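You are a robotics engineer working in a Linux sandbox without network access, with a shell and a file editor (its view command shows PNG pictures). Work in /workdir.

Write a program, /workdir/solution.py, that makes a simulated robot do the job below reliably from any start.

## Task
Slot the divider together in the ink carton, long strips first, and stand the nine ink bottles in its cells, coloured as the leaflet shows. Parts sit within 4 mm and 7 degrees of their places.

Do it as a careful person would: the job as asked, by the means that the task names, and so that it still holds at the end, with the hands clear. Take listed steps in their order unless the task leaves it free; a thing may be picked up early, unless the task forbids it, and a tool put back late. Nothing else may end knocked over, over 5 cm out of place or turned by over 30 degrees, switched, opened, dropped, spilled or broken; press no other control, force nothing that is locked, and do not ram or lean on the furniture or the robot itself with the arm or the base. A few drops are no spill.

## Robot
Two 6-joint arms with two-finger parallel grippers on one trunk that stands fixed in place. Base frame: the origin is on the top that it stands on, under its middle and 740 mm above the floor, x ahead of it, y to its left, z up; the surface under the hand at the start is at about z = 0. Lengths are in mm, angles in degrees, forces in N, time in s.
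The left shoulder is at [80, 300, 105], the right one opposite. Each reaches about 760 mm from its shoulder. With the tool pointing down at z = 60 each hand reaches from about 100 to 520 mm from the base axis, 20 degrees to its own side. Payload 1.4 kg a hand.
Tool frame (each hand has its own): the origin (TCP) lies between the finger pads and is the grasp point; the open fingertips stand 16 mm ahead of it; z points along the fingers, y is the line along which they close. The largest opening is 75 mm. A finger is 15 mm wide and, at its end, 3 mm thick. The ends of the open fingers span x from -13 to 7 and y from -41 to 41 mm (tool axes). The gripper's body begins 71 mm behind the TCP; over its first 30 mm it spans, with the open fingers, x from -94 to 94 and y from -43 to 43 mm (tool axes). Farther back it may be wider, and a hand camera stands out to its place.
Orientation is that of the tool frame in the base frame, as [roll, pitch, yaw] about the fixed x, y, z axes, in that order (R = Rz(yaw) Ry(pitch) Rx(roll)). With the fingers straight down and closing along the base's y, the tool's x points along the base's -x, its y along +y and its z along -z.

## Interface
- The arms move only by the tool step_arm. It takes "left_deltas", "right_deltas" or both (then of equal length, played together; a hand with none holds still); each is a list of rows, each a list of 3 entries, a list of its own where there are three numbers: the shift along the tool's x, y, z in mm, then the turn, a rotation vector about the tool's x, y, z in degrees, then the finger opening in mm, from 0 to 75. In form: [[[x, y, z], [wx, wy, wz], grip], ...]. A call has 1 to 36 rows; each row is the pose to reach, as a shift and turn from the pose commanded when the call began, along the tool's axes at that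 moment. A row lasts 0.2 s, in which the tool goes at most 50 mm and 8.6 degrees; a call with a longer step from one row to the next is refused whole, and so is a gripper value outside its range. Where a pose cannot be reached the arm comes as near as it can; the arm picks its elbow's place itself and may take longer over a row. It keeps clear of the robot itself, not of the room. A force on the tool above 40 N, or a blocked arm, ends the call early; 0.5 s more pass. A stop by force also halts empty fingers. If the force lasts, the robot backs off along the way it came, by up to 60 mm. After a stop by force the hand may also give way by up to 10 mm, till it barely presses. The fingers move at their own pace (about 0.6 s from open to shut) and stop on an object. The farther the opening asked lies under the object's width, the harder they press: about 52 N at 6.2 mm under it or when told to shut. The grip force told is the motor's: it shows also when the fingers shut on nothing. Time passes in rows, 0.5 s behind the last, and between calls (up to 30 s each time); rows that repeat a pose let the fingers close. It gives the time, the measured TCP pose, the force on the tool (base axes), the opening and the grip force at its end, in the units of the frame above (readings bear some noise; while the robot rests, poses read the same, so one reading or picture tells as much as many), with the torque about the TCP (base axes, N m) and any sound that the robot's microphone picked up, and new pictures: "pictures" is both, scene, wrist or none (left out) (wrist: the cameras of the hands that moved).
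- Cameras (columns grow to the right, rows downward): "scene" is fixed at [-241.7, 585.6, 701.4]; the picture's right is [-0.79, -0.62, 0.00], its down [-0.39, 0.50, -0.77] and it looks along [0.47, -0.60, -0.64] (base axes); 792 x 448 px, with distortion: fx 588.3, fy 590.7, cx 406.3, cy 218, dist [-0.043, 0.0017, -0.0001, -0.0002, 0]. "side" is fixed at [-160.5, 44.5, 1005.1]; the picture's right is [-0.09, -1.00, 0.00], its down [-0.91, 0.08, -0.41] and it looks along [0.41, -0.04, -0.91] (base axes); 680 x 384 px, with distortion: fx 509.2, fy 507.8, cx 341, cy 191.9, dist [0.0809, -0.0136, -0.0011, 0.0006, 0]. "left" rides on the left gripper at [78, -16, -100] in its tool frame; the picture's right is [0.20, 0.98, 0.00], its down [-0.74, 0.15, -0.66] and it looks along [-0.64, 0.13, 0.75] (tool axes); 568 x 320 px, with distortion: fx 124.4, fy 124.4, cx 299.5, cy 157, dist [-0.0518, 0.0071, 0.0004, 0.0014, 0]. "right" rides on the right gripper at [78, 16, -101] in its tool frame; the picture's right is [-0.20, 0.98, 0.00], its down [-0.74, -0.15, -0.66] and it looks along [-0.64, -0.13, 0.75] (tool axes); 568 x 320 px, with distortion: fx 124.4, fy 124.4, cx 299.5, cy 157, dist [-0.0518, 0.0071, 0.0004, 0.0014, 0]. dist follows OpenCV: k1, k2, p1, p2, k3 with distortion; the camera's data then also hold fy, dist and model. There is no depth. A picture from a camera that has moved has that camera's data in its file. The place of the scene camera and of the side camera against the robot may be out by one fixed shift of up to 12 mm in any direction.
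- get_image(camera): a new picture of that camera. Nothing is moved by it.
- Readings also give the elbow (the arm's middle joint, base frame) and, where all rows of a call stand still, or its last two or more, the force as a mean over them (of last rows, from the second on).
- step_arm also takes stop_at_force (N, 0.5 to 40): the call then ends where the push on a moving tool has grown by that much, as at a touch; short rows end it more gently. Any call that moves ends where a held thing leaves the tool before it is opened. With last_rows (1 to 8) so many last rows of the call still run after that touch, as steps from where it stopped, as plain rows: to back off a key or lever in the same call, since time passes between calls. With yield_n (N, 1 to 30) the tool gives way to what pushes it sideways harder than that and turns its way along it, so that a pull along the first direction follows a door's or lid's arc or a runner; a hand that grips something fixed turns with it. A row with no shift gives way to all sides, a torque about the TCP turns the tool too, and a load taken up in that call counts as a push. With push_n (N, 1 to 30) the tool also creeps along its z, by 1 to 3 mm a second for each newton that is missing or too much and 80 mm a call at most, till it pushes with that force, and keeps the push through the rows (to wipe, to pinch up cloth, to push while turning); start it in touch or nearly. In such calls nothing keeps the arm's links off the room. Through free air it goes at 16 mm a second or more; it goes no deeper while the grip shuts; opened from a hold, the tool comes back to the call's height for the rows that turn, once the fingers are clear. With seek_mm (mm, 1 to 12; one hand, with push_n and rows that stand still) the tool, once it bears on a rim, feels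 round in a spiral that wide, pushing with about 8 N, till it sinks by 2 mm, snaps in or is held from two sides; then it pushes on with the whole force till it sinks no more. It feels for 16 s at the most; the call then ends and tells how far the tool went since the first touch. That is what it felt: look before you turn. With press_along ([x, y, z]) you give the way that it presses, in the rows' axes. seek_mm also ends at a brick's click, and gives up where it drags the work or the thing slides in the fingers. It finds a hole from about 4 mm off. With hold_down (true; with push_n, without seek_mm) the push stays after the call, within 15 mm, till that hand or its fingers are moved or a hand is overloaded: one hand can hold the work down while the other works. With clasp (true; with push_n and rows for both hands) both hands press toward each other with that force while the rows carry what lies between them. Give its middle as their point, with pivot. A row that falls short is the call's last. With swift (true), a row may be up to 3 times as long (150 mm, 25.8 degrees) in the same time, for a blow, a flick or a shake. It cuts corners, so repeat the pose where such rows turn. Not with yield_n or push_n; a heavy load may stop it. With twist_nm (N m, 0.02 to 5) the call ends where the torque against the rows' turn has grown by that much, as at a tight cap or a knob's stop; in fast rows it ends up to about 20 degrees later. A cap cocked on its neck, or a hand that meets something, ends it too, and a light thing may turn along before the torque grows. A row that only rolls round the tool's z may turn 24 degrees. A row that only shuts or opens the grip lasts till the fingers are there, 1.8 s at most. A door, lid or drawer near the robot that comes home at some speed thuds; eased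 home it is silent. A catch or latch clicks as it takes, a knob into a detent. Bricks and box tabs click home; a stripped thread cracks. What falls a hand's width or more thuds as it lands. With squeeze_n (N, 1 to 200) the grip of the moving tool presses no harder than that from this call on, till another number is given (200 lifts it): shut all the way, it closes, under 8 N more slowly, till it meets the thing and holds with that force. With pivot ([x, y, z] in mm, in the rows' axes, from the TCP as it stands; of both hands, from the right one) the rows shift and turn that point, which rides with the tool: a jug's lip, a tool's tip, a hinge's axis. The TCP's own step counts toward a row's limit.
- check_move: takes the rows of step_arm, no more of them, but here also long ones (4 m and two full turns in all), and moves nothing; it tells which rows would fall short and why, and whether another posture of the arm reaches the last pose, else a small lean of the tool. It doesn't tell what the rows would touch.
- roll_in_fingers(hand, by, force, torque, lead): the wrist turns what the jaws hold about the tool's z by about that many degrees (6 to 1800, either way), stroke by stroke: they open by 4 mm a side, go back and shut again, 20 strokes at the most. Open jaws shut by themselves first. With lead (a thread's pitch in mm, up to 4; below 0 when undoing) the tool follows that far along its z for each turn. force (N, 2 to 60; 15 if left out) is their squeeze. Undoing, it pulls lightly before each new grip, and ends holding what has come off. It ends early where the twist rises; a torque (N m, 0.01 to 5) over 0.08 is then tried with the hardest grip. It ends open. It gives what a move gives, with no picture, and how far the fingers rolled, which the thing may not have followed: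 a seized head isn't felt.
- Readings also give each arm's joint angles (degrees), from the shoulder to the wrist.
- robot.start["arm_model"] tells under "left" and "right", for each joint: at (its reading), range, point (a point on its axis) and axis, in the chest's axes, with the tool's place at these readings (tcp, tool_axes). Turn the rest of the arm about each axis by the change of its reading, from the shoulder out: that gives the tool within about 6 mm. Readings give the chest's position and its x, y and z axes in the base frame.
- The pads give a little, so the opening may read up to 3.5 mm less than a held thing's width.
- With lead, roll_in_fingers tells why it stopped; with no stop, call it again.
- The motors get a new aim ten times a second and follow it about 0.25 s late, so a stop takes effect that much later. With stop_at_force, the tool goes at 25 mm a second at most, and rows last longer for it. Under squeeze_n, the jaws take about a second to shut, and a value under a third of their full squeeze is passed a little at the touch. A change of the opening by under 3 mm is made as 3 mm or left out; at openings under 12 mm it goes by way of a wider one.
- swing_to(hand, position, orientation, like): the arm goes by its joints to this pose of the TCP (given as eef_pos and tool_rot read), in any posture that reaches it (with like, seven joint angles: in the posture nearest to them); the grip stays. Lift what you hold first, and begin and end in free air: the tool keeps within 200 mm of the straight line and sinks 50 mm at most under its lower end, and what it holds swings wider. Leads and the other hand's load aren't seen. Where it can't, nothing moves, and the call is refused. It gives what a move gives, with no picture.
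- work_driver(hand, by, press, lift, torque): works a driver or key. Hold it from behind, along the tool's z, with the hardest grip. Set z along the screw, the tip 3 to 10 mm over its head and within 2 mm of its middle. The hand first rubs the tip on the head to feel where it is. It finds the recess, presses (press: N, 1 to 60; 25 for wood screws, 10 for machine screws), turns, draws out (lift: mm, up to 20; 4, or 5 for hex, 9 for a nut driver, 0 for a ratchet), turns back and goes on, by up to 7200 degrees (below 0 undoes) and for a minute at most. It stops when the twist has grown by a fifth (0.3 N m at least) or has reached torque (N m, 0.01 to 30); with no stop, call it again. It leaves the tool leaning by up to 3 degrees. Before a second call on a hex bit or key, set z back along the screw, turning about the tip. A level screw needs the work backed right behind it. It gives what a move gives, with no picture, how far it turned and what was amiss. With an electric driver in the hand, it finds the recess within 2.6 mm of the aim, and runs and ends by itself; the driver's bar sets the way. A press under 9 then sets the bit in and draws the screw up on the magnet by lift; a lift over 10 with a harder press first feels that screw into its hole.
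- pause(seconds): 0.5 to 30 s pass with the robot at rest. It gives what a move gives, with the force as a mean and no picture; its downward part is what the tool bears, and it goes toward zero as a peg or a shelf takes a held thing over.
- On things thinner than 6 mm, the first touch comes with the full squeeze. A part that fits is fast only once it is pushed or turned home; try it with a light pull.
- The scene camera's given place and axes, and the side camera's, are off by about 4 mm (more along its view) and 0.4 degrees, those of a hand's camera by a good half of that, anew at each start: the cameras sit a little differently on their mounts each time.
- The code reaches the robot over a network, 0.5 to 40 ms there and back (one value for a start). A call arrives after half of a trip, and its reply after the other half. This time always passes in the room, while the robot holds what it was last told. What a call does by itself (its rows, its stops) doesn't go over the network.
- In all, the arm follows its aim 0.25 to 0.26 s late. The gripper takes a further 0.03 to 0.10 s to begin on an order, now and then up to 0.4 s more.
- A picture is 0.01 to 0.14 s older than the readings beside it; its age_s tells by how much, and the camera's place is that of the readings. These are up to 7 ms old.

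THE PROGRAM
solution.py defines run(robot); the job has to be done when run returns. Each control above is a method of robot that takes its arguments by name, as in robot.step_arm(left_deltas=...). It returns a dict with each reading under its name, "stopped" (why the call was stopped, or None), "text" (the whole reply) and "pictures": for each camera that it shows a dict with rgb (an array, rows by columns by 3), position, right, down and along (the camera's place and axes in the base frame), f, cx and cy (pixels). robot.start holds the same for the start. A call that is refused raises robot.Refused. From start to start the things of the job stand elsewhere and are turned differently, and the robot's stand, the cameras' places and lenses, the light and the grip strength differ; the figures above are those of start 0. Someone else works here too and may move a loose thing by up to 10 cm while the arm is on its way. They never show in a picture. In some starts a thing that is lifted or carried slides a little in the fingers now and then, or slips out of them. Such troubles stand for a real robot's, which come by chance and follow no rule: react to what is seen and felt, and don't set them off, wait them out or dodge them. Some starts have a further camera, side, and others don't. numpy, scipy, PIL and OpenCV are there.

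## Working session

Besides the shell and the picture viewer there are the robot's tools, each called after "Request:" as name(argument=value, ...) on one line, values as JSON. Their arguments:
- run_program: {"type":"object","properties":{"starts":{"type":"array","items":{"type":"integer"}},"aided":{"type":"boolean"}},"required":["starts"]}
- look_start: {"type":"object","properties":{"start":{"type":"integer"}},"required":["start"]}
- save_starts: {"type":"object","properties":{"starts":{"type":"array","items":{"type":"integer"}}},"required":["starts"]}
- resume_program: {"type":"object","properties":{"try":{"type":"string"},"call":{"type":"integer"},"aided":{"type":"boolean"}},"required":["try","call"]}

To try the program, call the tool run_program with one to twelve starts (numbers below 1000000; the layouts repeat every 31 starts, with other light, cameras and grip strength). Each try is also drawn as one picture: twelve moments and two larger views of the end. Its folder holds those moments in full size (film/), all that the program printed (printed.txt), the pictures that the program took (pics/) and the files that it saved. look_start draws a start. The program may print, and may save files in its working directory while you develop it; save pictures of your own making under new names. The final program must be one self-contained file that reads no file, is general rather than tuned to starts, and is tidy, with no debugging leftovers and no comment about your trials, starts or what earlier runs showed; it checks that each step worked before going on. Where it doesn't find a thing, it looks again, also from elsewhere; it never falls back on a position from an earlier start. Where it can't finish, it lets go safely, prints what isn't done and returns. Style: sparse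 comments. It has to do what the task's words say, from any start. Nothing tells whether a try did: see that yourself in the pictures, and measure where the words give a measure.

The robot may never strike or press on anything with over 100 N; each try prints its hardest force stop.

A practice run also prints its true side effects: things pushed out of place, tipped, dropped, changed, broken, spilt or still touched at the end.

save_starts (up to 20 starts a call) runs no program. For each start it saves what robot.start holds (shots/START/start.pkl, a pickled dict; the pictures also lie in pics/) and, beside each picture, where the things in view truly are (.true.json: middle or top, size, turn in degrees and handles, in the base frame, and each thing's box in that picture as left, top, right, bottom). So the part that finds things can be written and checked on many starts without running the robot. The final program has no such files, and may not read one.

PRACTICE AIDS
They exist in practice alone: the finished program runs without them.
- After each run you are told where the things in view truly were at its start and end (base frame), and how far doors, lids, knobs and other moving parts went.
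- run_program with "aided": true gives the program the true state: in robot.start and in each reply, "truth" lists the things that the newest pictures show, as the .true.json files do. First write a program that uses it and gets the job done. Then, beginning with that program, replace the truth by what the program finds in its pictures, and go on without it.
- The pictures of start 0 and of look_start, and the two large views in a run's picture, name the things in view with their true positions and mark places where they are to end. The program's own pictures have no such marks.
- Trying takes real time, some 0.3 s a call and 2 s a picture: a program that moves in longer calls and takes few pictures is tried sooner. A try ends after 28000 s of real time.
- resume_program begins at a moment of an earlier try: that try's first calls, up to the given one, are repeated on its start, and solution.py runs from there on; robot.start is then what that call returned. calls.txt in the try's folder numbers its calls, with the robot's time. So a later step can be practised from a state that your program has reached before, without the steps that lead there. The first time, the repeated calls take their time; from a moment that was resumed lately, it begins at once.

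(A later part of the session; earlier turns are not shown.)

```bash
cd /workdir/dev; cat src/03_vision.py
```

```text
# ---------------------------------------------------------------- vision

# Hues as log(R/G) and log(B/G).
HUES = {"table": (-0.38, -0.10), "card": (0.14, -0.26), "pale": (-0.03, 0.0), "line": (-0.5, 0.6),
        "red": (1.2, 0.0), "green": (-0.95, -0.47), "blue": (-0.62, 0.68), "yellow": (0.14, -1.4)}
LUMA = np.array([0.299, 0.587, 0.114])
CHROMA = np.array([[1.0, -0.2], [-1.0, -0.2], [0.0, 0.4]])
Fit = namedtuple("Fit", "frame information support count")


class View:
    """One picture with its lens, its given place and how well each pixel matches each hue."""

    def __init__(self, picture):
        self.rgb = np.asarray(picture["rgb"], np.float32)
        self.focal = np.array([picture["f"], picture.get("fy", picture["f"])])
        self.centre = np.array([picture["cx"], picture["cy"]]) - 0.5
        self.dist = np.asarray(picture.get("dist", np.zeros(5)), float)
        self.frame = np.eye(4)
        axes = np.array([picture["right"], picture["down"], picture["along"]]).T
        self.frame[:3, :3], self.frame[:3, 3] = Rotation.from_matrix(axes).as_matrix(), picture["position"]
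        self.in_front = []
        self._maps = {}
        logs = np.log(cv2.GaussianBlur(self.rgb, (0, 0), 0.8) + 4)
        chroma = logs[..., [0, 2]] - logs[..., [1]]
        table = np.linalg.norm(chroma - HUES["table"], axis=-1) < 0.17
        self.cast, self.level = np.zeros(2), np.median(logs)
        if table.mean() > 0.03:
            self.cast, self.level = np.median(chroma[table], 0) - HUES["table"], np.median(logs[table])
        self.chroma, self.light = (chroma - self.cast).astype(np.float32), logs.mean(-1)

    def match(self, hue):
        if hue not in self._maps:
            self._maps[hue] = np.clip(self._match(hue), 0, 1).astype(np.float32)
        return self._maps[hue]

    def _match(self, hue):
        a, b = self.chroma[..., 0], self.chroma[..., 1]
        if hue.startswith("not "):
            return 1 - self.match(hue[4:])
        if hue == "line":
            return (b - a + 0.3) / 0.4
        if hue == "paper":
            return self.match("pale") * np.clip((self.light - self.level) / 0.35, 0, 1)
        if hue == "print":
            return 1 - self.match("paper") - self.match("table")
        if hue == "ink":
            return np.max([self.match(ink) for ink in INKS], 0)
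        aim = np.array(HUES[hue])
        if hue in INKS:
            base = np.array(HUES["table" if hue == "green" else "card" if hue == "yellow" else "pale"])
            way = aim - base
            along = ((a - base[0]) * way[0] + (b - base[1]) * way[1]) / (way @ way)
            across = abs((a - base[0]) * way[1] - (b - base[1]) * way[0]) / (way @ way)
            return np.clip((along - 0.25) / 0.3, 0, 1) * np.clip(2 - across / np.maximum(0.28 * along, 0.01), 0, 1)
        if hue == "card":
            a, b = a - np.clip(a - aim[0], 0, 0.15), b - np.clip(b - aim[1], -0.25, 0)
        return 1.7 - np.hypot(a - aim[0], b - aim[1]) / 0.13

    def project(self, points):
        """Pixels of points given in the camera's frame; far off for those that it cannot see."""
        depth = points[..., 2]
        x, y = points[..., 0] / np.maximum(depth, 1e-3), points[..., 1] / np.maximum(depth, 1e-3)
        k1, k2, p1, p2, k3 = self.dist
        limit = 1.5 * np.sum((np.array(self.rgb.shape[1::-1]) * 0.6 / self.focal) ** 2)
        r = np.minimum(x * x + y * y, limit)
        gain = 1 + r * (k1 + r * (k2 + r * k3))
        pixels = np.stack([x * gain + 2 * p1 * x * y + p2 * (r + 2 * x * x),
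                           y * gain + p1 * (r + 2 * y * y) + 2 * p2 * x * y], -1) * self.focal + self.centre
        return np.where((r < limit)[..., None], pixels, -1e4)

    def inside(self, pixels, margin=0):
        height, width = self.rgb.shape[:2]
        return ((pixels >= margin) & (pixels <= np.array([width, height]) - 1 - margin)).all(-1)

    def read(self, image, pixels):
        flat = pixels.reshape(-1, 2).astype(np.float32)
        padded = np.zeros((-(-len(flat) // 1024) * 1024 + 1024, 2), np.float32)
        padded[:len(flat)] = flat
        out = cv2.remap(image, padded.reshape(-1, 1024, 2), None, cv2.INTER_LINEAR)
        return out.reshape((-1,) + image.shape[2:])[:len(flat)].reshape(pixels.shape[:-1] + image.shape[2:])

    def visible(self, points):
        """Whether points in the camera's frame are in the picture and clear of known things in front."""
        return self.inside(self.project(points), 1) & (cast(np.zeros(3), points, self.in_front)[0] > 1)


def swatches(model, eye, fineness=18):
    """Points on and just round a model as the eye sees it, grouped by the hue that they should show."""
    anchors = model.edges(eye).points
    middle = (anchors.min(0) + anchors.max(0)) / 2
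    radius = np.linalg.norm(anchors - middle, axis=1).max() * 1.15 + 10
    forward = unit(middle - eye)
    across = unit(np.cross(forward, [0.6, 0.8, 0.0] if abs(forward[2]) > 0.9 else EZ))
    steps = grid(*[np.linspace(-radius, radius, 2 * fineness)] * 2)
    rays = middle - eye + steps[:, :1] * across + steps[:, 1:] * np.cross(forward, across)
    length, which, _ = cast(eye, rays, model.solids)
    halo = cast(eye, rays, placed(model.solids, np.eye(4), 10.0))[0]
    rim = (which < 0) & np.isfinite(halo)
    groups = {"not " + model.solids[0].hue: eye + rays[rim] * halo[rim, None]}
    hues = np.array([s.hue for s in model.solids] + [""])[which]
    for hue in sorted(set(hues) - {""}):
        groups[hue] = eye + rays[hues == hue] * length[hues == hue, None]
    stripes = anchors[model.edges(eye).kinds == STRIPE]
    stripes = stripes[cast(eye, stripes - eye, model.solids)[0] > 0.995]
    if len(stripes) > 20:
        groups["line"] = stripes[::2]
    return groups


def scores(view, groups, frame, shifts):
    """Mean match of the groups for each shift along the table; hidden points count as unsure."""
    to_camera = inverse(view.frame)
    moves = (np.c_[shifts, np.zeros(len(shifts))] @ to_camera[:3, :3].T).astype(np.float32)
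    total, weight = np.zeros(len(shifts)), 0.0
    for hue, points in groups.items():
        points = apply(to_camera @ frame, points).astype(np.float32)
        share = 0.4 if hue in ("line", "pale") else 1.0
        clear = cast(np.zeros(3), points, view.in_front)[0] > 1
        pixels = view.project(points[clear] + moves[:, None])
        inside = view.inside(pixels)
        unsure = 0.3 * (len(points) - inside.sum(1)) + 1e-3
        total += share * ((view.read(view.match(hue), pixels) * inside).sum(1) + 0.4 * unsure) / (inside.sum(1) + unsure)
        weight += share
    return total / weight


def search(view, sample, guess, reach, swing, step):
    """The best x, y and yaw for a thing on the table near a guess; sample(eye) gives its swatches."""
    (x, y, yaw), best, turn = guess, 0.0, 10 * DEG
    for _ in range(3):
        count = np.ceil(np.broadcast_to(reach, 2) / step)
        shifts = grid(*[np.arange(-n, n + 1) * step for n in count])
        options = []
        for angle in yaw + np.arange(-round(swing / turn), round(swing / turn) + 1) * turn:
            trial = on_table(x, y, angle)
            score = scores(view, sample(apply(inverse(trial), view.frame[:3, 3])), trial, shifts)
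            options.append((score.max(), angle, *(shifts[score.argmax()] + [x, y])))
        best, yaw, x, y = max(options)
        reach, step, swing, turn = step * 1.2, step / 2.5, min(swing, turn * 0.8), turn / 2.5
    return np.array([x, y, yaw]), best


def blobs(view, hue, z, size, least, most):
    """Places over the table, at height z, where a hue fills a patch of the given size."""
    xs, ys = np.arange(-120, 740, 5.0), np.arange(-860, 620, 5.0)
    points = np.c_[grid(xs, ys), np.full(len(xs) * len(ys), z)]
    plan = view.read(view.match(hue), view.project(apply(inverse(view.frame), points))).reshape(len(xs), len(ys))
    plan = cv2.GaussianBlur(plan, (0, 0), size / 15)
    peaks = np.flatnonzero((plan == maximum_filter(plan, int(size / 5) + 3)) & (plan > least))
    return points[peaks[np.argsort(-plan.flat[peaks])[:most]], :2]


Marks = namedtuple("Marks", "points pixels normals strides kinds hues scales")


def sort_edges(view, model, frame):
    """The model's edge points that show, each with its kind and its normal in the picture.

    An outline parts its owner's hue from another one, and its normal points away from the owner.
    """
    eye = inverse(frame)[:3, 3]
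    points, tangents, spans, kinds, owners = model.edges(eye)
    seen = apply(frame, points)
    pixels = view.project(seen)
    sideways = unit(np.cross(points - eye, tangents))
    along = view.project(apply(frame, points + tangents)) - pixels
    normals = unit(along)[:, ::-1] * [-1, 1]
    scale = np.sum((view.project(apply(frame, points + sideways)) - pixels) * normals, -1)
    scale = np.where(abs(scale) < 1e-3, 1e-3, scale)
    probes = points[:, None] + (sideways / scale[:, None])[:, None] * np.array([-2.2, -0.5, 0.5, 2.2])[:, None]
    which = cast(eye, probes - eye, model.solids)[1]
    names = np.array([s.hue for s in model.solids] + [""])
    hues, own = names[owners], names[which] == names[owners][:, None]
    outline = (own[:, 1] != own[:, 2]) & (own[:, 0] == own[:, 1]) & (own[:, 2] == own[:, 3])
    keep = np.choose(kinds, [outline, own.all(1), np.linalg.norm(along, axis=1) > 0.45,
                             (which == owners[:, None]).all(1)])
    keep &= (cast(eye, points - eye, model.solids)[0] > 0.992) & view.visible(seen) & view.inside(pixels, 3)
    normals = np.where(((kinds == BRINK) | own[:, 2])[:, None], -normals, normals)
    strides = unit(along) * np.clip(np.linalg.norm(along, axis=1) * spans, 1.0, 11.0)[:, None]
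    return Marks(*[a[keep] for a in (points, pixels, normals, strides, kinds, hues, abs(scale))])


def find_edges(view, marks, reach):
    """How far along its normal each edge truly lies, in pixels, and the weight of that finding."""
    steps = np.arange(-reach - 5, reach + 5.01, 0.5)
    ramp = np.linspace(-1, 1, 15)
    trend = np.linalg.qr(np.vander(ramp, 3))[0]
    places = (marks.pixels[:, None, None] + steps[:, None, None] * marks.normals[:, None, None]
              + ramp[:, None] * marks.strides[:, None, None])
    patch = view.read(view.rgb, places) / np.exp(view.level)
    response, gate = np.zeros((len(places), len(steps))), np.ones((len(places), len(steps)))

    def smoothed(values, sigma, shift=0.0):
        kernel = np.exp(-0.5 * ((steps[:, None] + shift - steps) / sigma) ** 2)
        return np.einsum("ts,ns...->nt...", kernel / kernel.sum(1, keepdims=True), values)

    # The cameras blur colour more than brightness, so each edge is placed by one of the two alone.
    light, tint = patch @ LUMA, patch.mean(2) @ CHROMA
    darkening = -np.gradient(smoothed(light.mean(2), 0.5), 0.5, axis=1)
    way = unit(smoothed(tint, 1.0, 3.0) - smoothed(tint, 1.0, -3.0))
    change = np.sum(np.gradient(smoothed(tint, 1.0), 0.5, axis=1) * way, -1)
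    for hue in set(marks.hues):
        rows = np.flatnonzero((marks.hues == hue) & (marks.kinds <= BRINK))
        if not len(rows):
            continue
        match = view.read(view.match(hue), places[rows]).mean(2) if hue else np.ones((len(rows), len(steps)))
        inner, outer = smoothed(match, 0.7, -2.5), smoothed(match, 0.7, 2.5)
        outline = marks.kinds[rows, None] == OUTLINE
        response[rows] = np.where(outline & (hue != "pale"), change[rows] / 0.04, darkening[rows] / 0.09)
        gate[rows] = np.clip(np.where(outline, inner - outer, smoothed(match, 0.7, 1.0)) * 2.5, 0, 1)
    rows = marks.kinds == STRIPE
    blue = patch[rows].mean(2) @ [-1, 0, 1]
    response[rows] = (smoothed(blue, 0.7) - np.maximum(smoothed(blue, 0.7, -3), smoothed(blue, 0.7, 3)) * (reach > 3)
                      - smoothed(blue, 3.0) * (reach <= 3)) / 0.2
    for row in np.flatnonzero(marks.kinds == FLUTES):
        shades = np.log(light[row] + 0.25)
        ripple = (shades - shades @ trend @ trend.T).var(1)
        energy = np.sqrt(smoothed(ripple[None], max(marks.scales[row] * 1.2, 0.8))[0])
        response[row] = (energy - np.percentile(energy, 25)) / 0.07
    window = np.exp(-0.5 * (steps / (1.5 * reach)) ** 2) * (abs(steps) <= reach)
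    peak, rows = (response * gate * window).argmax(1).clip(3, len(steps) - 4), np.arange(len(places))
    strength = (response * gate)[rows, peak]
    peak += np.stack([response[rows, peak + k] for k in range(-2, 3)]).argmax(0) - 2
    left, top, right = (response[rows, peak + k] for k in (-1, 0, 1))
    offsets = steps[peak] + 0.25 * np.clip((left - right) / np.minimum(left + right - 2 * top, -1e-6), -2, 2)
    found = (strength > 0.22) & (top >= np.maximum(left, right)) & (abs(offsets) < reach)
    return offsets, np.clip(strength, 0, 1) ** 2 * found * np.array([1.0, 1.0, 0.5, 2.0])[marks.kinds]


def fit(view, model, guess, spread, start=None, reaches=(7, 5, 3, 2, 1.5, 1.5)):
    """Refines a thing's frame, as the camera has it, by the edges in the picture.

    spread is the covariance of the guess, in the thing's axes.
    """
    prior, frame = np.linalg.inv(spread), guess if start is None else start
    information, support, count = np.zeros((6, 6)), 0.0, 0
    probe = np.diag([0.1] * 3 + [0.001] * 3)
    for reach in reaches:
        marks = sort_edges(view, model, frame)
        if len(marks.points) < 8:
            return Fit(frame, np.zeros((6, 6)), 0.0, 0)
        offsets, weights = find_edges(view, marks, reach)
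        slopes = np.stack([np.sum((view.project(apply(nudged(frame, d), marks.points)) - marks.pixels)
                                  * marks.normals, -1) / d.sum() for d in probe], -1)
        step, away = np.zeros(6), between(guess, frame)
        for tolerance in np.array([3, 2, 1.5, 1, 1, 1]) * max(reach / 4, 0.5):
            trust = weights / (1 + ((offsets - slopes @ step) / tolerance) ** 2) ** 2 / max(reach / 3, 0.5) ** 2
            information = slopes.T @ (slopes * trust[:, None])
            step = np.linalg.solve(information + prior, slopes.T @ (trust * offsets) - prior @ away)
        frame = nudged(frame, step)
        good, sure = (weights > 0) & (abs(offsets - slopes @ step) < 0.8), marks.kinds != BRINK
        support, count = good[sure if sure.any() else ~sure].mean(), int(good.sum())
    return Fit(frame, information, support, count)


def shades(view, points):
    """Brightness along rows of points in the camera's frame, less its slow changes."""
    light = np.log(view.read(view.rgb @ LUMA.astype(np.float32), view.project(points.astype(np.float32))) + 4)
    return light - gaussian_filter1d(light, 4.0)


def top_edge(length, across):
    along = np.arange(1.0, length - 1, 0.8) - length / 2
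    return grid(across, along, [STRIP_HEIGHT / 2])[:, [1, 0, 2]].reshape(len(across), -1, 3)


def zigzag(view, length, frame):
    """How clearly a strip's fluted top edge shows within a few mm of the frame; None if it is hidden."""
    points = top_edge(length, np.arange(-4.5, 4.6, 0.5))
    seen = apply(frame, points)
    pixels = view.project(seen[9])
    clear = view.visible(seen[9]) & (np.linalg.norm(np.gradient(pixels, axis=0), axis=1) > 0.36)
    if clear.sum() < 30:
        return None
    light = shades(view, seen)
    ripple = (light[4:] - light[:-4]) * clear
    wave = ripple * np.exp(2j * np.pi * points[0, :, 0] / FLUTE_PITCH)
    tuned = 2 * abs(gaussian_filter1d(wave, 10.0)) ** 2 / gaussian_filter1d(clear + 1e-6, 10.0)
    return (tuned[:, clear].sum(1) / (gaussian_filter1d(ripple ** 2, 10.0)[:, clear] + 0.002).sum(1)).max()


class Flutes:
    """The pattern on a held strip's top edge; it tells how the strip has slid between the fingers."""

    def __init__(self, view, kind, frame):
        points = top_edge(kind.span, [-1.3, 0, 1.3])
        self.points = points[:, view.visible(apply(frame, points[1]))]
        self.pattern = shades(view, apply(frame, self.points))

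    def find(self, view, frame, pinch):
        """The strip's frame near a guess, turning about the pinch point, and how well the pattern matches there."""
        clear = view.visible(apply(frame, self.points[1]))
        pattern, best = unit((self.pattern * clear).ravel()), np.zeros(3)
        for step, counts in [(1.0, (7, 8, 16)), (0.25, (4, 4, 4))]:
            moves = best + grid(*[np.arange(-n, n + 1) for n in counts]) * step * [1.0, 1.5, 1.5]
            frames = np.tile(np.eye(4), (len(moves), 1, 1))
            frames[:, :3, :3] = Rotation.from_rotvec(moves[:, 2:] * DEG * EY).as_matrix()
            frames[:, :3, 3] = pinch + moves[:, :1] * EX + moves[:, 1:2] * EZ - frames[:, :3, :3] @ pinch
            frames = frame @ frames
            seen = np.einsum("nij,rkj->nrki", frames[:, :3, :3], self.points) + frames[:, None, None, :3, 3]
            match = unit((shades(view, seen) * clear).reshape(len(moves), -1)) @ pattern
            k = (match - 0.02 * np.sqrt(np.linalg.norm(moves, axis=1))).argmax()
            best = moves[k]
        return frames[k], match[k]


class Outline:
    """A held bottle's outline; it tells how the bottle has slid between the fingers."""

    def __init__(self, view, kind, frame):
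        self.model = kind.model
        found = fit(view, self.model, frame, np.diag(limits((2, 1, 2), (0.7, 0.7, 0.01)) ** 2), reaches=(3, 2, 1.5, 1.5))
        # The outline tells the distance poorly, so that is partly kept as it was before the grasp.
        before, after = (apply(each, BOTTLE_HEIGHT / 2 * EZ) for each in (frame, found.frame))
        self.offset = pose(0.6 * unit(before) * (unit(before) @ (before - after)) * (found.support > 0.55))

    def find(self, view, frame, pinch):
        pivot = np.r_[np.cross(pinch, EY), EY] * 3 * DEG
        spread = np.diag(limits((0.5, 0.4, 2.5), (0.3, 0.1, 0.01)) ** 2) + np.outer(pivot, pivot)
        found = fit(view, self.model, inverse(self.offset) @ frame, spread)
        return self.offset @ found.frame, found.support * (found.count >= 12)


def on_sheet(right, up):
    """Points of the leaflet; its origin is the middle of its lower edge, and x points behind it."""
    right, up = grid(np.atleast_1d(right), np.atleast_1d(up)).T
    return np.c_[up * np.sin(SHEET_LEAN), -right, up * np.cos(SHEET_LEAN)]


def leaflet_swatches(eye):
    rows = np.arange(20, 250, 32)
    return {"paper": np.vstack([on_sheet(np.arange(-200, 201, 25), [5, 13]), on_sheet([-204, 205], rows),
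                                on_sheet([-100, 0, 101], rows[:6])]),
            "print": np.vstack([on_sheet([-160, -145, -55, -40, 45, 60], [55, 75, 170, 190]),
                                on_sheet([140, 155], [165, 185])]),
            "ink": CHART,
            "table": on_sheet(np.arange(-200, 201, 25), 0) - 8 * EX}


def read_chart(view, frame):
    """The inks of the leaflet's view from above, row by row from the top left, and how clear they are."""
    shifts = on_sheet(*[np.arange(-16, 17, 2)] * 2)
    points = CHART[:, None] + on_sheet([-4, 0, 4], [-4, 0, 4])
    pixels = view.project(apply(inverse(view.frame) @ frame, shifts[:, None, None] + points))
    matches = np.stack([view.read(view.match(ink), pixels).mean(-1) for ink in INKS], -1)
    ranked = np.sort(matches, -1)
    margins = ranked[..., -1] - ranked[..., -2]
    best = (margins.mean(1) + margins.min(1)).argmax()
    return tuple(INKS[k] for k in matches[best].argmax(1)), margins[best].min()


CHART = np.vstack([on_sheet(150 + 29.5 * np.array([-1, 0, 1]), 70 + 26.5 * row) for row in (1, 0, -1)])
```

```bash
cd /workdir/dev; cat src/04_arm.py src/05_plan.py
```

```text
# ---------------------------------------------------------------- arms

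# How far a joint trails its aim: a fixed part, and a part for each mm of the hand's lever.
FRICTION = np.array([0.36, 0.2, 0.85, 0.75, 0.8, 0.8]) * DEG
LOAD_FRICTION = np.array([0, 0.0026, 0, 0.003, 0, 0]) * DEG
SLACK = np.array([0.15, 0.03, 0.03, 0.05, 0.1, 0.13]) * DEG
SCATTER, LEAST_STEP = 0.2 * DEG, 0.25 * DEG
CARRY = np.radians([0.0, -25, 110, 75, 90, 0])
JOINT_SETS = np.array(list(itertools.product((0, 1), repeat=6))[1:])


class Arm:
    """One arm: its kinematics, and moves that allow for the friction and play in its joints.

    A posture holds the true angles: the readings less the play, plus the estimated errors in value.
    """

    def __init__(self, robot, name):
        self.robot, self.name = robot, name
        model, chest = robot.start["arm_model"][name], np.array(robot.start["chest position"]) * EZ
        self.real = np.linalg.norm(model["axis"], axis=1) > 0.5
        self.zero, self.limits = (np.radians(model[key])[self.real] for key in ("at", "range"))
        self.points = np.array(model["point"])[self.real] + chest
        self.axes = unit(np.array(model["axis"])[self.real])
        self.tcp = pose(np.array(model["tcp"]) + chest, rotvec(np.array(model["tool_axes"]).T))
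        self.mount = inverse(self.tcp) @ View(robot.start["pictures"][name]).frame
        self.value, self.play, self.joints = np.zeros(6), np.zeros(6), self.zero
        self.lag = np.c_[np.zeros(6), np.ones(6)]
        self.lag_spread = np.tile(np.diag([0.2 * DEG, 0.15]) ** 2, (6, 1, 1))
        self.grip = self.opening = 75.0
        self.aim, self.aim_known = self.zero, False

    @property
    def posture(self):
        return self.joints - self.play + self.value

    @property
    def frame(self):
        return self.tool(self.posture)

    def camera(self, change=0.0):
        return self.tool(self.posture + change) @ self.mount

    def links(self, joints):
        """How each link has moved from the model's posture, for any number of postures."""
        angles = (np.asarray(joints) - self.zero)[..., None, None]
        cross = np.cross(np.eye(3), self.axes[:, None])
        moves = np.zeros(angles.shape[:-2] + (4, 4))
        moves[..., :3, :3] = np.eye(3) + np.sin(angles) * cross + (1 - np.cos(angles)) * (cross @ cross)
        moves[..., :3, 3] = self.points - (moves[..., :3, :3] @ self.points[..., None])[..., 0]
        moves[..., 3, 3] = 1
        for k in range(1, 6):
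            moves[..., k, :, :] = moves[..., k - 1, :, :] @ moves[..., k, :, :]
        return moves

    def tool(self, joints):
        return self.links(joints)[..., 5, :, :] @ self.tcp

    def pivots(self, links):
        return (links[..., :3, :3] @ self.points[..., None])[..., 0] + links[..., :3, 3]

    def slopes(self, links):
        """The TCP's shift and the tool's turn, in base axes, for a turn of each joint."""
        axes = (links[..., :3, :3] @ self.axes[..., None])[..., 0]
        levers = (links[..., 5:, :, :] @ self.tcp)[..., :3, 3] - self.pivots(links)
        return np.concatenate([np.cross(axes, levers), axes], -1).swapaxes(-1, -2)

    def solve(self, goals):
        """Postures for tool frames, and how far each is from a joint's stop (below 0 if out of reach)."""
        shape, goals = np.shape(goals)[:-2], np.reshape(goals, (-1, 4, 4))
        joints = np.tile(np.radians([0.0, 10, 100, 60, 90, 0]), (len(goals), 1))
        away = goals[:, :2, 3] - 45 * goals[:, :2, 0] - 165 * goals[:, :2, 2] - self.points[0, :2]
        joints[:, 0] = np.arctan2(away[:, 1], away[:, 0]) * self.axes[0, 2]
        for _ in range(12):
            links = self.links(joints)
            tool = links[:, 5] @ self.tcp
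            error = np.c_[goals[:, :3, 3] - tool[:, :3, 3], rotvec(goals[:, :3, :3] @ tool[:, :3, :3].swapaxes(1, 2))]
            miss = (abs(error) * [1, 1, 1, 200, 200, 200]).max(1)
            if miss.max() < 0.01:
                break
            step = np.linalg.solve(self.slopes(links) + 1e-9 * np.eye(6), error[..., None])[..., 0]
            step /= np.maximum(abs(step[:, :5]).max(1, keepdims=True) / 0.5, 1)
            joints = np.clip(joints + step, *(self.limits + [-0.2, 0.2]).T)
        return joints.reshape(shape + (6,)), np.where(miss < 0.1, self.room(joints), -1.0).reshape(shape)

    def room(self, postures):
        """The least angle left to a stop, to a stretched elbow or to a straight wrist."""
        low = np.maximum(self.limits[:, 0], np.radians([-180, -180, 22, -180, 30, -180]))
        high = np.minimum(self.limits[:, 1], np.radians([180, 180, 165, 180, 150, 180]))
        return np.minimum(postures - self.value - low, high - postures + self.value).min(-1)

    def note(self, reply):
        joints = np.radians(reply[self.name + "_joint angles"])[self.real]
        miss = reply[self.name + "_eef_pos"] - self.tool(joints)[:3, 3]
        joints += np.linalg.pinv(self.slopes(self.links(joints))[:3]) @ miss
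        self.play = np.clip(self.play + joints - self.joints, -SLACK, SLACK)
        self.joints, self.opening = joints, reply[self.name + "_grip_width"]

    def restate_aim(self):
        """Rows count from the commanded pose, which is known again only after a swing."""
        frame = self.tool(self.joints)
        angles = Rotation.from_matrix(frame[:3, :3]).as_euler("xyz", degrees=True)
        like = np.zeros(len(self.real))
        like[self.real] = np.degrees(self.joints)
        self.aim, self.aim_known = self.joints, True
        with contextlib.suppress(self.robot.Refused):
            self.note(self.robot.swing_to(hand=self.name, position=frame[:3, 3].tolist(),
                                          orientation=angles.tolist(), like=like.tolist()))
        self.lag[:, 0] = 0

    def send(self, aims, **options):
        aims = np.vstack([self.aim, np.clip(aims, *(self.limits + [0.003, -0.003]).T)])
        strides = [between(*self.tool(pair)) / limits(44, 7.5) for pair in zip(aims, aims[1:])]
        counts = [int(np.linalg.norm(stride.reshape(2, 3), axis=1).max()) + 1 for stride in strides]
        aims = np.vstack([np.linspace(a, b, n + 1)[1:] for a, b, n in zip(aims, aims[1:], counts)])
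        for first in range(0, len(aims), 22):
            batch = aims[first:first + 22]
            steps = [between(self.tool(self.aim), frame) for frame in self.tool(batch)]
            rows = [[step[:3].tolist(), np.degrees(step[3:]).tolist(), float(self.grip)] for step in steps]
            reply = self.robot.step_arm(**{self.name + "_deltas": rows}, pictures="none", **options)
            self.aim = batch[-1]
            self.note(reply)
            if reply["stopped"]:
                self.aim, self.aim_known = self.joints, False
                raise Failed(reply["stopped"])
            if abs(self.aim - self.joints).max() > 5 * DEG:
                self.aim_known = False
                raise Failed("the %s arm is held back" % self.name)

    def follow(self, path, pace, learn=False):
        """Goes through the postures at no more than pace mm a row, leading each joint by its lag."""
        path = np.vstack([self.posture, path])
        dense = np.vstack([np.linspace(a, b, 12, endpoint=False) for a, b in zip(path, path[1:])] + [path[-1:]])
        frames = self.tool(dense)
        steps = np.array([between(a, b) for a, b in zip(frames, frames[1:])])
        turn = np.clip(pace / 2, 1, 6) * DEG
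        rows = np.maximum(np.linalg.norm(steps[:, :3], axis=1) / pace, np.linalg.norm(steps[:, 3:], axis=1) / turn)
        rows = np.r_[0, np.cumsum(rows + 1e-9)]
        speeds = np.ones(int(np.ceil(rows[-1])))
        if len(speeds) > 2:
            speeds = np.r_[0.4, speeds, 0.4]
        at = np.cumsum(speeds) / speeds.sum() * rows[-1]
        sag, gain = self.lag.T
        resting = (self.aim + self.joints + sag) / 2
        aims, way, last = [], np.zeros(6), path[0]
        for goal in np.stack([np.interp(at, rows, angles) for angles in dense.T], -1):
            friction = FRICTION + LOAD_FRICTION * abs(self.slopes(self.links(goal))[2])
            moved = abs(goal - last) > 0.1 * DEG
            way, last = np.where(moved, np.sign(goal - last), way), np.where(moved, goal, last)
            aims.append(np.where(way, goal - self.value + sag + way * (gain * friction + SLACK), resting))
        self.send(np.array(aims))
        self.lag_spread[:, 0, 0] += (0.04 * DEG) ** 2 + min(0.02 * abs(path[-1] - path[0])[:4].max(), 0.2 * DEG) ** 2
        self.log = (path[0], path[-1], way, moved, len(aims), learn) #DEV
        if learn:
            self.learn_lag(way * moved * friction)

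    def learn_lag(self, friction):
        for k in np.flatnonzero(friction):
            share, spread = np.array([1.0, friction[k]]), self.lag_spread[k]
            gain = spread @ share / (share @ spread @ share + SCATTER ** 2)
            self.lag[k] += gain * np.clip(self.aim[k] - self.joints[k] - share @ self.lag[k], -3 * SCATTER, 3 * SCATTER)
            self.lag_spread[k] = spread - np.outer(gain, share @ spread)

    def steer(self, goal, carried, tolerance, tries=8, learn=True):
        """Brings a frame that rides with the tool to the goal, moving only the joints that are worth it."""
        def error(change):
            return between(goal, self.tool(self.posture + change) @ carried) / tolerance

        for _ in range(tries):
            miss = error(0.0)
            if abs(miss).max() < 1:
                break
            slopes = np.stack([error(d) - miss for d in np.eye(6) * 1e-3], -1) * 1e3 * JOINT_SETS[:, None]
            steps = -np.linalg.pinv(slopes) @ miss
            steps = np.sign(steps) * np.maximum(abs(steps), LEAST_STEP) * JOINT_SETS
            left = (miss + (slopes @ steps[..., None])[..., 0]) ** 2
            blur = ((slopes * SCATTER) ** 2).sum(-1)
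            self.follow([self.posture + steps[(left + left ** 2 + blur).sum(1).argmin()]], 6.0, learn)
        return abs(error(0.0)).max()

    def set_grip(self, opening, **options):
        """Takes any push out of the arm first, so that it does not spring as the fingers move."""
        self.send(np.array([self.joints + self.lag[:, 0]] * 2))
        self.grip = opening
        self.send(np.array([self.aim] * 2), **options)

# ---------------------------------------------------------------- planning

# How the top of a lift may give way toward the arm: the angle, and the height that it pivots about.
LEANS = [(0, 0), (5 * DEG, 0), (12 * DEG, 0), (25 * DEG, 0), (20 * DEG, 170)]


def hand_spheres(arm, opening):
    """The hand as spheres (x, y, z, radius) in the tool frame."""
    rows = [(x, side * (opening + thick) / 2, z, thick / 2) for side in (-1, 1) for z, thick, xs in [
        (14, 4, (5, -3)), (6, 4, (5, -4, -11)), (-3, 5, (4, -7, -18)), (-13, 7, (4, -11, -26)),
        (-25, 12, (1, -19, -38)), (-38, 17, (-1, -25, -50)), (-52, 24, (-5, -30, -55, -78))] for x in xs]
    rows += [(x, y, -77, 15) for x in (-81, -56, -31, -7) for y in (-29, 0, 29)]
    rows += [(-45, 0, -110, 35), (-45, 0, -160, 48), (15, 0, -100, 22), (52, 0, -105, 22)]
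    return np.array(rows + [(91, 19 * np.sign(arm.mount[1, 3]), -115, 24)], float)


def body(arm, postures, spheres):
    """Centres and radii of the spheres that ride with the tool, then of the forearm's and the upper arm's."""
    links = arm.links(postures)
    tool, pivots = links[..., 5, :, :] @ arm.tcp, arm.pivots(links)
    hand = spheres[:, :3] @ tool[..., :3, :3].swapaxes(-1, -2) + tool[..., None, :3, 3]
    limbs = [np.linspace(pivots[..., k, :], pivots[..., k - 1, :], count, endpoint=False, axis=-2)
             for k, count in [(4, 2), (3, 5), (2, 7)]]
    return np.concatenate([hand] + limbs, -2), np.r_[spheres[:, 3], np.full(14, 45.0)]


def gap_to(solids, centres, radii):
    """The least gap between a set of spheres and the solids."""
    low, high = centres.reshape(-1, 3).min(0), centres.reshape(-1, 3).max(0)
    corners, gap = grid(*zip(low, high)), np.full(centres.shape[:-2], 60.0)
    for solid in solids:
        normals, offsets = solid.planes[:, :3].T, solid.planes[:, 3]
        if (corners @ normals + offsets).min(0).max() < 80:
            gap = np.minimum(gap, ((centres @ normals + offsets).max(-1) - radii).min(-1))
    return gap


def clearance(arm, postures, spheres, solids):
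    """The least gap to the solids, to the arm's own upper part and to its foot, for each posture."""
    centres, radii = body(arm, postures, spheres)
    hand, upper = centres[..., :len(spheres), None, :], centres[..., None, -7:, :]
    foot = arm.points[0] * [1, 1, 0] + np.outer([20, 60, 100], EZ)
    own = np.minimum(np.linalg.norm(hand - upper, axis=-1).min(-1) - 44,
                     np.linalg.norm(hand - foot, axis=-1).min(-1) - 76)
    return np.minimum((own - spheres[:, 3]).min(-1), gap_to(solids, centres, radii))


def grasp(point, tilt):
    """A thing's frame in the tool's, if the fingers meet that point of it, swung toward its x by tilt."""
    return inverse(pose(point, (0, np.pi - tilt, 0)) @ pose((-1, 0, -8)))


def column(arm, frame, heights, lean):
    """A thing's frames as it is lifted straight up; above the third height it leans toward the arm."""
    outward = unit((frame[:3, 3] - arm.points[0]) * [1, 1, 0])
    pivot, frames = frame[:3, 3] + lean[1] * EZ, []
    for height in heights:
        angle = lean[0] * max(height - heights[2], 0) / (heights[-1] - heights[2])
        frames.append(pose(pivot + height * EZ, np.cross(outward, EZ) * angle) @ pose(-pivot) @ frame)
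    return np.array(frames)


def rate(arm, frames, carried, opening, load, solids):
    """The cost of each run of frames, infinite where the arm cannot hold a thing so.

    The first three frames of a run are close work and need more room; the load must be clear in the rest.
    """
    postures, room = arm.solve(frames @ inverse(carried))
    room = np.minimum(room[:, :3].min(1) - 1.5 * DEG, room.min(1))
    costs, usable = np.full(len(frames), np.inf), np.flatnonzero(room > 1 * DEG)
    if len(usable):
        gaps = clearance(arm, postures[usable], hand_spheres(arm, opening), solids).min(1)
        upper = frames[usable, 3:]
        if upper.size:
            centres = load[:, :3] @ upper[..., :3, :3].swapaxes(-1, -2) + upper[..., None, :3, 3]
            gaps = np.minimum(gaps, gap_to(solids, centres, load[:, 3]).min(1) + 3)
        strain = abs(postures[usable, 0, 4:] - CARRY[4:]) @ [1.0, 0.25] + 3 * np.exp(-room[usable] / (3 * DEG))
        costs[usable] = np.where(gaps > 1, strain + 5 * np.exp(-np.maximum(gaps, 0) / 4), np.inf)
    return costs


def best_columns(arm, seats, heights, *hold):
    """For each of a thing's frames, the cheapest way to lift it from there, and that cost."""
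    frames = np.array([[column(arm, seat, heights, lean) for lean in LEANS] for seat in seats])
    costs = rate(arm, frames.reshape(-1, len(heights), 4, 4), *hold).reshape(len(seats), -1)
    costs += [1.5 * angle + height / 300 for angle, height in LEANS]
    stretch = max(np.linalg.norm((seats[0][:3, 3] - arm.points[0])[:2]) - 400, 0) / 200
    return frames[np.arange(len(seats)), costs.argmin(1)], costs.min(1) + stretch


def route(arm, goal, spheres, solids):
    """Postures that lead to the goal, drawing in and up on the way as far as is needed."""
    def drawn(posture, share):
        return posture + share * (CARRY - posture) * [0, 1, 1, 1, 1, 0]

    start, options = arm.posture, []
    for first, second, late in itertools.product((0, 0.3, 0.6, 1), (0, 0.3, 0.6, 1), (0, 1)):
        path = np.array([start, drawn(start, first), drawn(goal, second), goal])
        if late:
            path[1:3, 5] = 0
        dense = np.concatenate([np.linspace(a, b, n) for a, b, n in zip(path, path[1:], (8, 20, 8))])
        gaps = clearance(arm, dense, spheres, solids)
        length = abs(np.diff(path, axis=0)).max(1).sum()
        options.append((np.mean(np.exp(-np.maximum(gaps, -30) / 10)) + 0.02 * length, gaps.min(), gaps[0], path[1:]))
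    _, least, first, path = min(options, key=lambda option: option[0])
    if least < min(first, 2.0) - 0.5:
        raise Failed("no clear way for the %s arm" % arm.name)
    return path
```

```bash
cd /workdir/dev; cat src/06_scene.py
```

```text
# ---------------------------------------------------------------- what stands where

BOTTLES = {ink: BottleModel(ink) for ink in INKS}
BOTTLE_BULK = [hull(np.vstack([ring(21.5, 0, 8), ring(21.5, 50, 8), ring(15.2, 61, 8)])),
               hull(np.vstack([ring(15.2, 0, 8), ring(15.2, BOTTLE_HEIGHT, 8)]))]
POLE = [hull(np.vstack([ring(55, 0, 8), ring(55, 85, 8)])), hull(np.vstack([ring(38, 0, 8), ring(32, 900, 8)]))]
# How a bottle may come to rest on or against the carton and the stand: its middle's height, and its slope in degrees.
ATTITUDES = {"carton": [(66, 0), (63, 25), (63, -25), (57, 50), (57, -50), (44, 90), (44, -90), (87, 90), (40, 40), (40, -40)],
             "stand": [(42, 0), (61, 90), (30, 22), (30, -22)]}
LEAFLET_BULK = [hull(np.vstack([on_sheet([-215, 215], [0, 300]), on_sheet([-215, 215], 0) + 140 * EX]))]


class Thing:
    """Something that stands on the table; value holds its x, y and yaw.

    doubt is how far off these may be when it is first seen, and jitter how far they may creep between looks.
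    """

    doubt, jitter = np.array([60, 60, 15 * DEG]), np.array([1, 1, 0.5 * DEG])

    def __init__(self, name, model, value):
        self.name, self.model, self.value, self.contents = name, model, np.array(value, float), []
        self.votes, self.score, self.lost = 0, 0.0, False

    @property
    def frame(self):
        return self.frame_at(self.value)

    @property
    def round(self):
        return self.name in INKS

    def frame_at(self, value):
        return on_table(*value)

    def bulk(self):
        return placed(BOTTLE_BULK if self.name in INKS else self.model.solids + self.contents, self.frame)

    def seek(self, view, reach, swing, step=6.0):
        """The value near its own that the picture suits best, and how well."""
        attitude = self.frame_at(np.r_[0, 0, 0, self.value[3:]])

        def sample(eye):
            groups = swatches(self.model, apply(inverse(attitude), eye))
            return {hue: apply(attitude, points) for hue, points in groups.items()}

        place, score = search(view, sample, self.value[:3], reach, 0 if self.round else swing, step)
        return np.r_[place, self.value[3:]], score


class Fallen(Thing):
    """A bottle that has fallen; value holds its middle's x and y, its cap's heading, its height and its slope."""

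    round, jitter = False, np.array([1.5, 1.5, DEG, 0.2, 0.2 * DEG])

    def __init__(self, ink, place, heading=0.0, height=BOTTLE_RADIUS, slope=0.0):
        super().__init__(ink, BOTTLES[ink], [*place, heading, height, slope])
        self.doubt = np.r_[Thing.doubt, (0.5, 0.5 * DEG) if height == BOTTLE_RADIUS else (10, 12 * DEG)]

    def frame_at(self, value):
        x, y, heading, height, slope = value
        return on_table(x, y, heading) @ pose(height * EZ, (np.pi / 2 - slope) * EY) @ pose(-BOTTLE_HEIGHT / 2 * EZ)


def standing(ink, place):
    return Thing(ink, BOTTLES[ink], [*place, 0])


class FixedCamera:
    """value holds the shift and turn of its true place from the given one."""

    def __init__(self, name, picture):
        self.name, self.given, self.value = name, View(picture).frame, np.zeros(6)


def nearest(things, place, reach):
    distances = {thing: np.linalg.norm(thing.value[:2] - place) for thing in things}
    return min((thing for thing in things if distances[thing] < reach), key=distances.get, default=None)


def arm_bulk(arm, posture):
    centres, radii = body(arm, posture, hand_spheres(arm, arm.opening))
    points = centres[:, None] + radii[:, None, None] * grid(*[(-0.75, 0.75)] * 3)
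    return [hull(points[part].reshape(-1, 3)) for part in (np.s_[:-14], np.s_[-14:-11], np.s_[-12:-6], np.s_[-7:])]


class Scene:
    """One Kalman filter over the things' places, the arms' joint errors and the fixed cameras' errors."""

    def __init__(self, robot):
        self.robot, self.rows, self.spread = robot, {}, np.zeros((0, 0))
        self.arms = [Arm(robot, name) for name in ("left", "right")]
        self.cameras = [FixedCamera(name, picture) for name, picture in robot.start["pictures"].items()
                        if name not in ("left", "right")]
        for arm in self.arms:
            self.add(arm, np.radians([1.5, 2, 2, 2, 2, 1.5]))
        for camera in self.cameras:
            self.add(camera, [7.0] * 3 + [0.4 * DEG] * 3)
        self.pictured = {arm: arm.joints for arm in self.arms}
        self.mounts = {arm: [] for arm in self.arms}
        self.things, self.carton, self.stand, self.views, self.upset = [], None, None, [], False
        self.leaflet, self.leaflet_score, self.charts = None, 0.0, Counter()

    @property
    def bottles(self):
        return [thing for thing in self.things if thing.name in INKS]

    @property
    def chart_known(self):
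        return max(self.charts.values(), default=0) > 1

    def add(self, member, sigmas):
        self.rows[member] = len(self.spread) + np.arange(len(sigmas))
        self.spread = np.pad(self.spread, (0, len(sigmas)))
        self.loosen(member, sigmas)

    def loosen(self, member, sigmas):
        self.spread[self.rows[member], self.rows[member]] += np.square(sigmas)

    def look(self, eye):
        reply = self.robot.get_image(camera=eye.name)
        view = View(reply["pictures"][eye.name])
        view.eye, view.hand = eye, []
        view.room = POLE + [solid for arm in self.arms if arm is not eye for solid in arm_bulk(arm, arm.posture)]
        if eye in self.arms:
            eye.opening = reply.get(eye.name + "_grip_width", eye.opening)
            self.reply = reply #DEV
            if eye.opening > 70:
                self.find_fingers(view, eye)
            links = eye.posture - eye.value
            view.place = lambda value: eye.tool(links + value) @ eye.mount
            view.hand = placed(hand_solids(eye.opening), inverse(eye.mount), 2.0)
            view.joints = eye.joints
        else:
            view.place = functools.partial(nudged, eye.given)
        self.prepare(view)
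        return view

    def find_fingers(self, view, arm):
        """Sets the camera's place on the hand by where it sees the open fingers."""
        spread = np.diag([3.0] * 3 + [0.001] * 3) ** 2
        found = fit(view, finger_model(75.0), inverse(arm.mount), spread, reaches=(4, 3, 2, 1.5))
        if found.support > 0.55:
            self.mounts[arm].append(inverse(found.frame)[:3, 3])
            arm.mount[:3, 3] = np.median(self.mounts[arm], 0)

    def prepare(self, view, *subjects):
        """Brings the view's place up to date, and lists what may hide the subjects in it."""
        view.frame = view.place(view.eye.value)
        solids = view.room + [solid for thing in self.things for solid in
                              (placed(thing.contents, thing.frame, 1.5) if thing in subjects else thing.bulk())]
        if self.leaflet is not None:
            solids += placed(LEAFLET_BULK, self.leaflet)
        view.in_front = view.hand + placed(solids, inverse(view.frame))

    def fit_thing(self, view, thing, start, spread):
        """The fit, how unlikely it is, and the filter's change and new spread with it."""
        def relative(change):
            return inverse(view.place(view.eye.value + change[:6])) @ thing.frame_at(thing.value + change[6:])

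        rows = np.r_[self.rows[view.eye], self.rows[thing]]
        guess = relative(np.zeros(len(rows)))
        slopes = np.stack([between(guess, relative(d)) for d in np.eye(len(rows)) * 1e-4], -1) * 1e4
        pixel = np.linalg.norm(guess[:3, 3]) / view.focal[0]
        noise = pixel * np.repeat([0.2, (0.7 if thing.name in INKS else 0.15) * DEG], 3)
        expected = slopes @ spread[np.ix_(rows, rows)] @ slopes.T + np.diag(noise ** 2)
        found = fit(view, thing.model, guess, expected, inverse(view.frame) @ thing.frame_at(start))
        prior, away = np.linalg.inv(expected), between(guess, found.frame)
        gain = spread[:, rows] @ slopes.T @ prior
        gained = expected - np.linalg.inv(prior + found.information)
        return found, away @ prior @ away, gain @ away, spread - gain @ gained @ gain.T

    def observe(self, view, thing, start, least):
        """Fits the thing's model to the picture and takes the result in; False if it does not fit."""
        if view.eye in self.arms and view.joints is not self.pictured[view.eye]:
            # The links flex by a share of the joints' travel.
            self.loosen(view.eye, np.hypot(0.05 * DEG, 0.012 * (view.joints - self.pictured[view.eye])))
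            self.pictured[view.eye] = view.joints
        self.prepare(view, thing)
        moved = self.spread.copy()
        moved[self.rows[thing], self.rows[thing]] += thing.doubt ** 2
        for spread in (self.spread, moved):
            found, surprise, change, spread = self.fit_thing(view, thing, start, spread)
            self.last = found, surprise #DEV
            if found.support >= least and found.count >= 12 and surprise < 30:
                self.spread, thing.lost = spread, False
                for member, rows in self.rows.items():
                    member.value = member.value + change[rows]
                self.prepare(view)
                return True
        return False

    def enter(self, view, thing, least):
        """Takes a newly seen thing in, if its model fits."""
        self.add(thing, thing.doubt)
        if not self.observe(view, thing, thing.value, least):
            del self.rows[thing]
            return False
        self.things.append(thing)
        return True

    def forget(self, thing):
        self.things = [other for other in self.things if other is not thing]

    def discover(self, views, name, model, swing, least):
        """Takes the carton or the stand in from the view that shows it best."""
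        options = []
        for view in views:
            self.prepare(view)
            for place in blobs(view, "card", 30, 110, 0.3, 3):
                pixel = np.linalg.norm(view.frame[:3, 3] - [*place, 0]) / view.focal[0]
                if pixel < 4.5 and not nearest([thing for thing in (self.carton, self.stand) if thing], place, 100):
                    thing = Thing(name, model, [*place, 0])
                    thing.value, score = thing.seek(view, 45, swing, 9.0)
                    options.append((score - 0.03 * pixel, view, thing))
        for score, view, thing in sorted(options, key=lambda option: -option[0]):
            if score > 0.56 and self.enter(view, thing, least):
                return thing
        return None

    def locate(self, view, thing, reaches):
        """Looks for a known thing in ever wider rounds about its place, and takes it in if it is there."""
        for reach in reaches:
            self.prepare(view, thing)
            start, score = thing.seek(view, reach, reach / 3 * DEG) if reach else (thing.value, 1.0)
            if score > 0.5 and self.observe(view, thing, start, 0.62 if thing is self.carton else 0.55):
                return True
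        return False

    def spot_leaflet(self, view):
        view.frame, view.in_front = view.place(view.eye.value), []
        place, score = search(view, leaflet_swatches, (480, -80, 0), (170, 480), 10 * DEG, 8.0)
        chart, margin = read_chart(view, on_table(*place))
        margin *= max(Counter(chart).values()) < 7
        if score + 0.15 * margin > max(self.leaflet_score, 0.75):
            self.leaflet, self.leaflet_score = on_table(*place), score + 0.15 * margin
        if score > 0.6 and margin > 0.1:
            self.charts[chart] += margin

    def fallen(self, view, ink, place):
        """The fallen bottle that best explains a patch of ink which shows over this place."""
        eye, options = view.frame[:3, 3], []
        attitudes = [each for thing in (self.carton, self.stand) if self.over(thing, place, 35) for each in ATTITUDES[thing.name]]
        for height, slope in attitudes + [(BOTTLE_RADIUS, 0)]:
            option = Fallen(ink, place + (place - eye[:2]) * (60 - height) / (eye[2] - 60), 0.0, height, slope * DEG)
            option.value, option.score = option.seek(view, 36, np.pi * (abs(slope) < 90))
            if height > 55 or height == 44 or not self.over(self.carton, option.value[:2], 0):
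                options.append(option)
        self.last_options = options #DEV
        return max(options, key=lambda option: option.score + 0.03 * (option.value[3] == BOTTLE_RADIUS))

    def spot_bottles(self, view):
        """Finds the bottles in view, and drops those that are plainly no longer there."""
        seen = [bottle for bottle in self.bottles if not bottle.round and self.locate(view, bottle, (0,))]
        for ink in INKS:
            self.prepare(view)
            for place in blobs(view, ink, 60, 30, 0.4, 10):
                known = [bottle for bottle in self.bottles if bottle.name == ink]
                self.prepare(view, nearest([bottle for bottle in known if bottle not in seen], place, 80))
                point = apply(inverse(view.frame), [(*place, 60)])
                if view.visible(point * 0.9 if self.upset else point).all():
                    seen.append(self.spot_bottle(view, ink, place, known, seen))
        for bottle in self.bottles:
            bottle.votes = min(bottle.votes + (bottle in seen), 2) - 2 * (bottle not in seen and self.absent(view, bottle))
            if bottle.votes <= 0:
                self.forget(bottle)

    def spot_bottle(self, view, ink, place, known, seen):
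        found, hidden_by = standing(ink, place), view.in_front
        if not self.over(self.carton, place, 0):
            found.value, found.score = found.seek(view, 36, 0)
        bottle = nearest(known, found.value[:2], 38)
        if bottle and bottle.round and bottle not in seen and found.score > (0.7 if self.upset else 0.55):
            if self.observe(view, bottle, found.value, 0.5):
                bottle.score = max(bottle.score, found.score)
                return bottle
        sharp = np.linalg.norm(view.frame[:3, 3] - [*place, 60]) < 3.2 * view.focal[0]
        if self.upset and sharp and found.score < 0.88:
            view.in_front = hidden_by
            other = self.fallen(view, ink, place)
            self.last_scores = found.score, other.score #DEV
            if other.score > max(found.score + 0.03, 0.8):
                found, bottle = other, nearest(known, other.value[:2], 38)
        if bottle in seen and bottle or found.score <= max(0.66, bottle.score if bottle else 0):
            return None
        things = self.things
        self.forget(bottle)
        if self.enter(view, found, 0.55):
            return found
        self.things = things
        return None

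    @staticmethod
    def over(thing, place, margin):
        half = (CARTON if thing and thing.name == "carton" else STAND)[:2] / 2
        return bool(thing) and (abs(apply(inverse(thing.frame), [*place, 0])[:2]) < half + margin).all()

    def absent(self, view, bottle):
        """Whether the view shows the bottle's place well, and none of its ink there."""
        self.prepare(view, bottle)
        points = apply(inverse(view.frame) @ bottle.frame, np.vstack([ring(8, z, 4) for z in (50, 62, 74)]))
        clear = view.visible(points).all() and np.linalg.norm(points[0]) < 3.5 * view.focal[0]
        return clear and view.read(view.match(bottle.name), view.project(points)).mean() < 0.15

    def digest(self, views):
        self.views += views
        if not self.chart_known:
            for view in views:
                self.spot_leaflet(view)
        self.carton = self.carton or self.discover(views, "carton", carton_model(), 90 * DEG, 0.8)
        self.stand = self.stand or self.discover(views, "stand", stand_model(range(4)), 180 * DEG, 0.6)
        for view in views:
            for thing in filter(None, (self.carton, self.stand)):
                self.locate(view, thing, (120 if thing.lost else 60,))
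            self.spot_bottles(view)

    def spots(self, arm):
        """Places in the arm's reach where the last survey showed bare table, the roomiest first."""
        xs, ys = np.arange(-40, 640, 10.0), np.arange(-800, 600, 10.0)
        places, votes = grid(xs, ys), 0.0
        for view in self.views:
            self.prepare(view)
            points = apply(inverse(view.frame), np.c_[places, np.zeros(len(places))])
            votes += view.visible(points) * (view.read(view.match("table"), view.project(points)) - 0.4)
        room = 10 * distance_transform_edt(np.pad((votes > 0).reshape(len(xs), len(ys)), 1))[1:-1, 1:-1].ravel()
        awkward = abs(np.linalg.norm(places - arm.points[0, :2], axis=1) - 340)
        chosen = []
        for k in np.argsort(0.3 * awkward + 0.1 * np.linalg.norm(places - self.carton.value[:2], axis=1) - np.minimum(room, 90)):
            if room[k] > 45 and awkward[k] < 150 and all(np.linalg.norm(places[k] - other) > 70 for other in chosen):
                chosen.append(places[k])
        self.last_room = room.reshape(len(xs), len(ys)) #DEV
        return chosen[:10]
```

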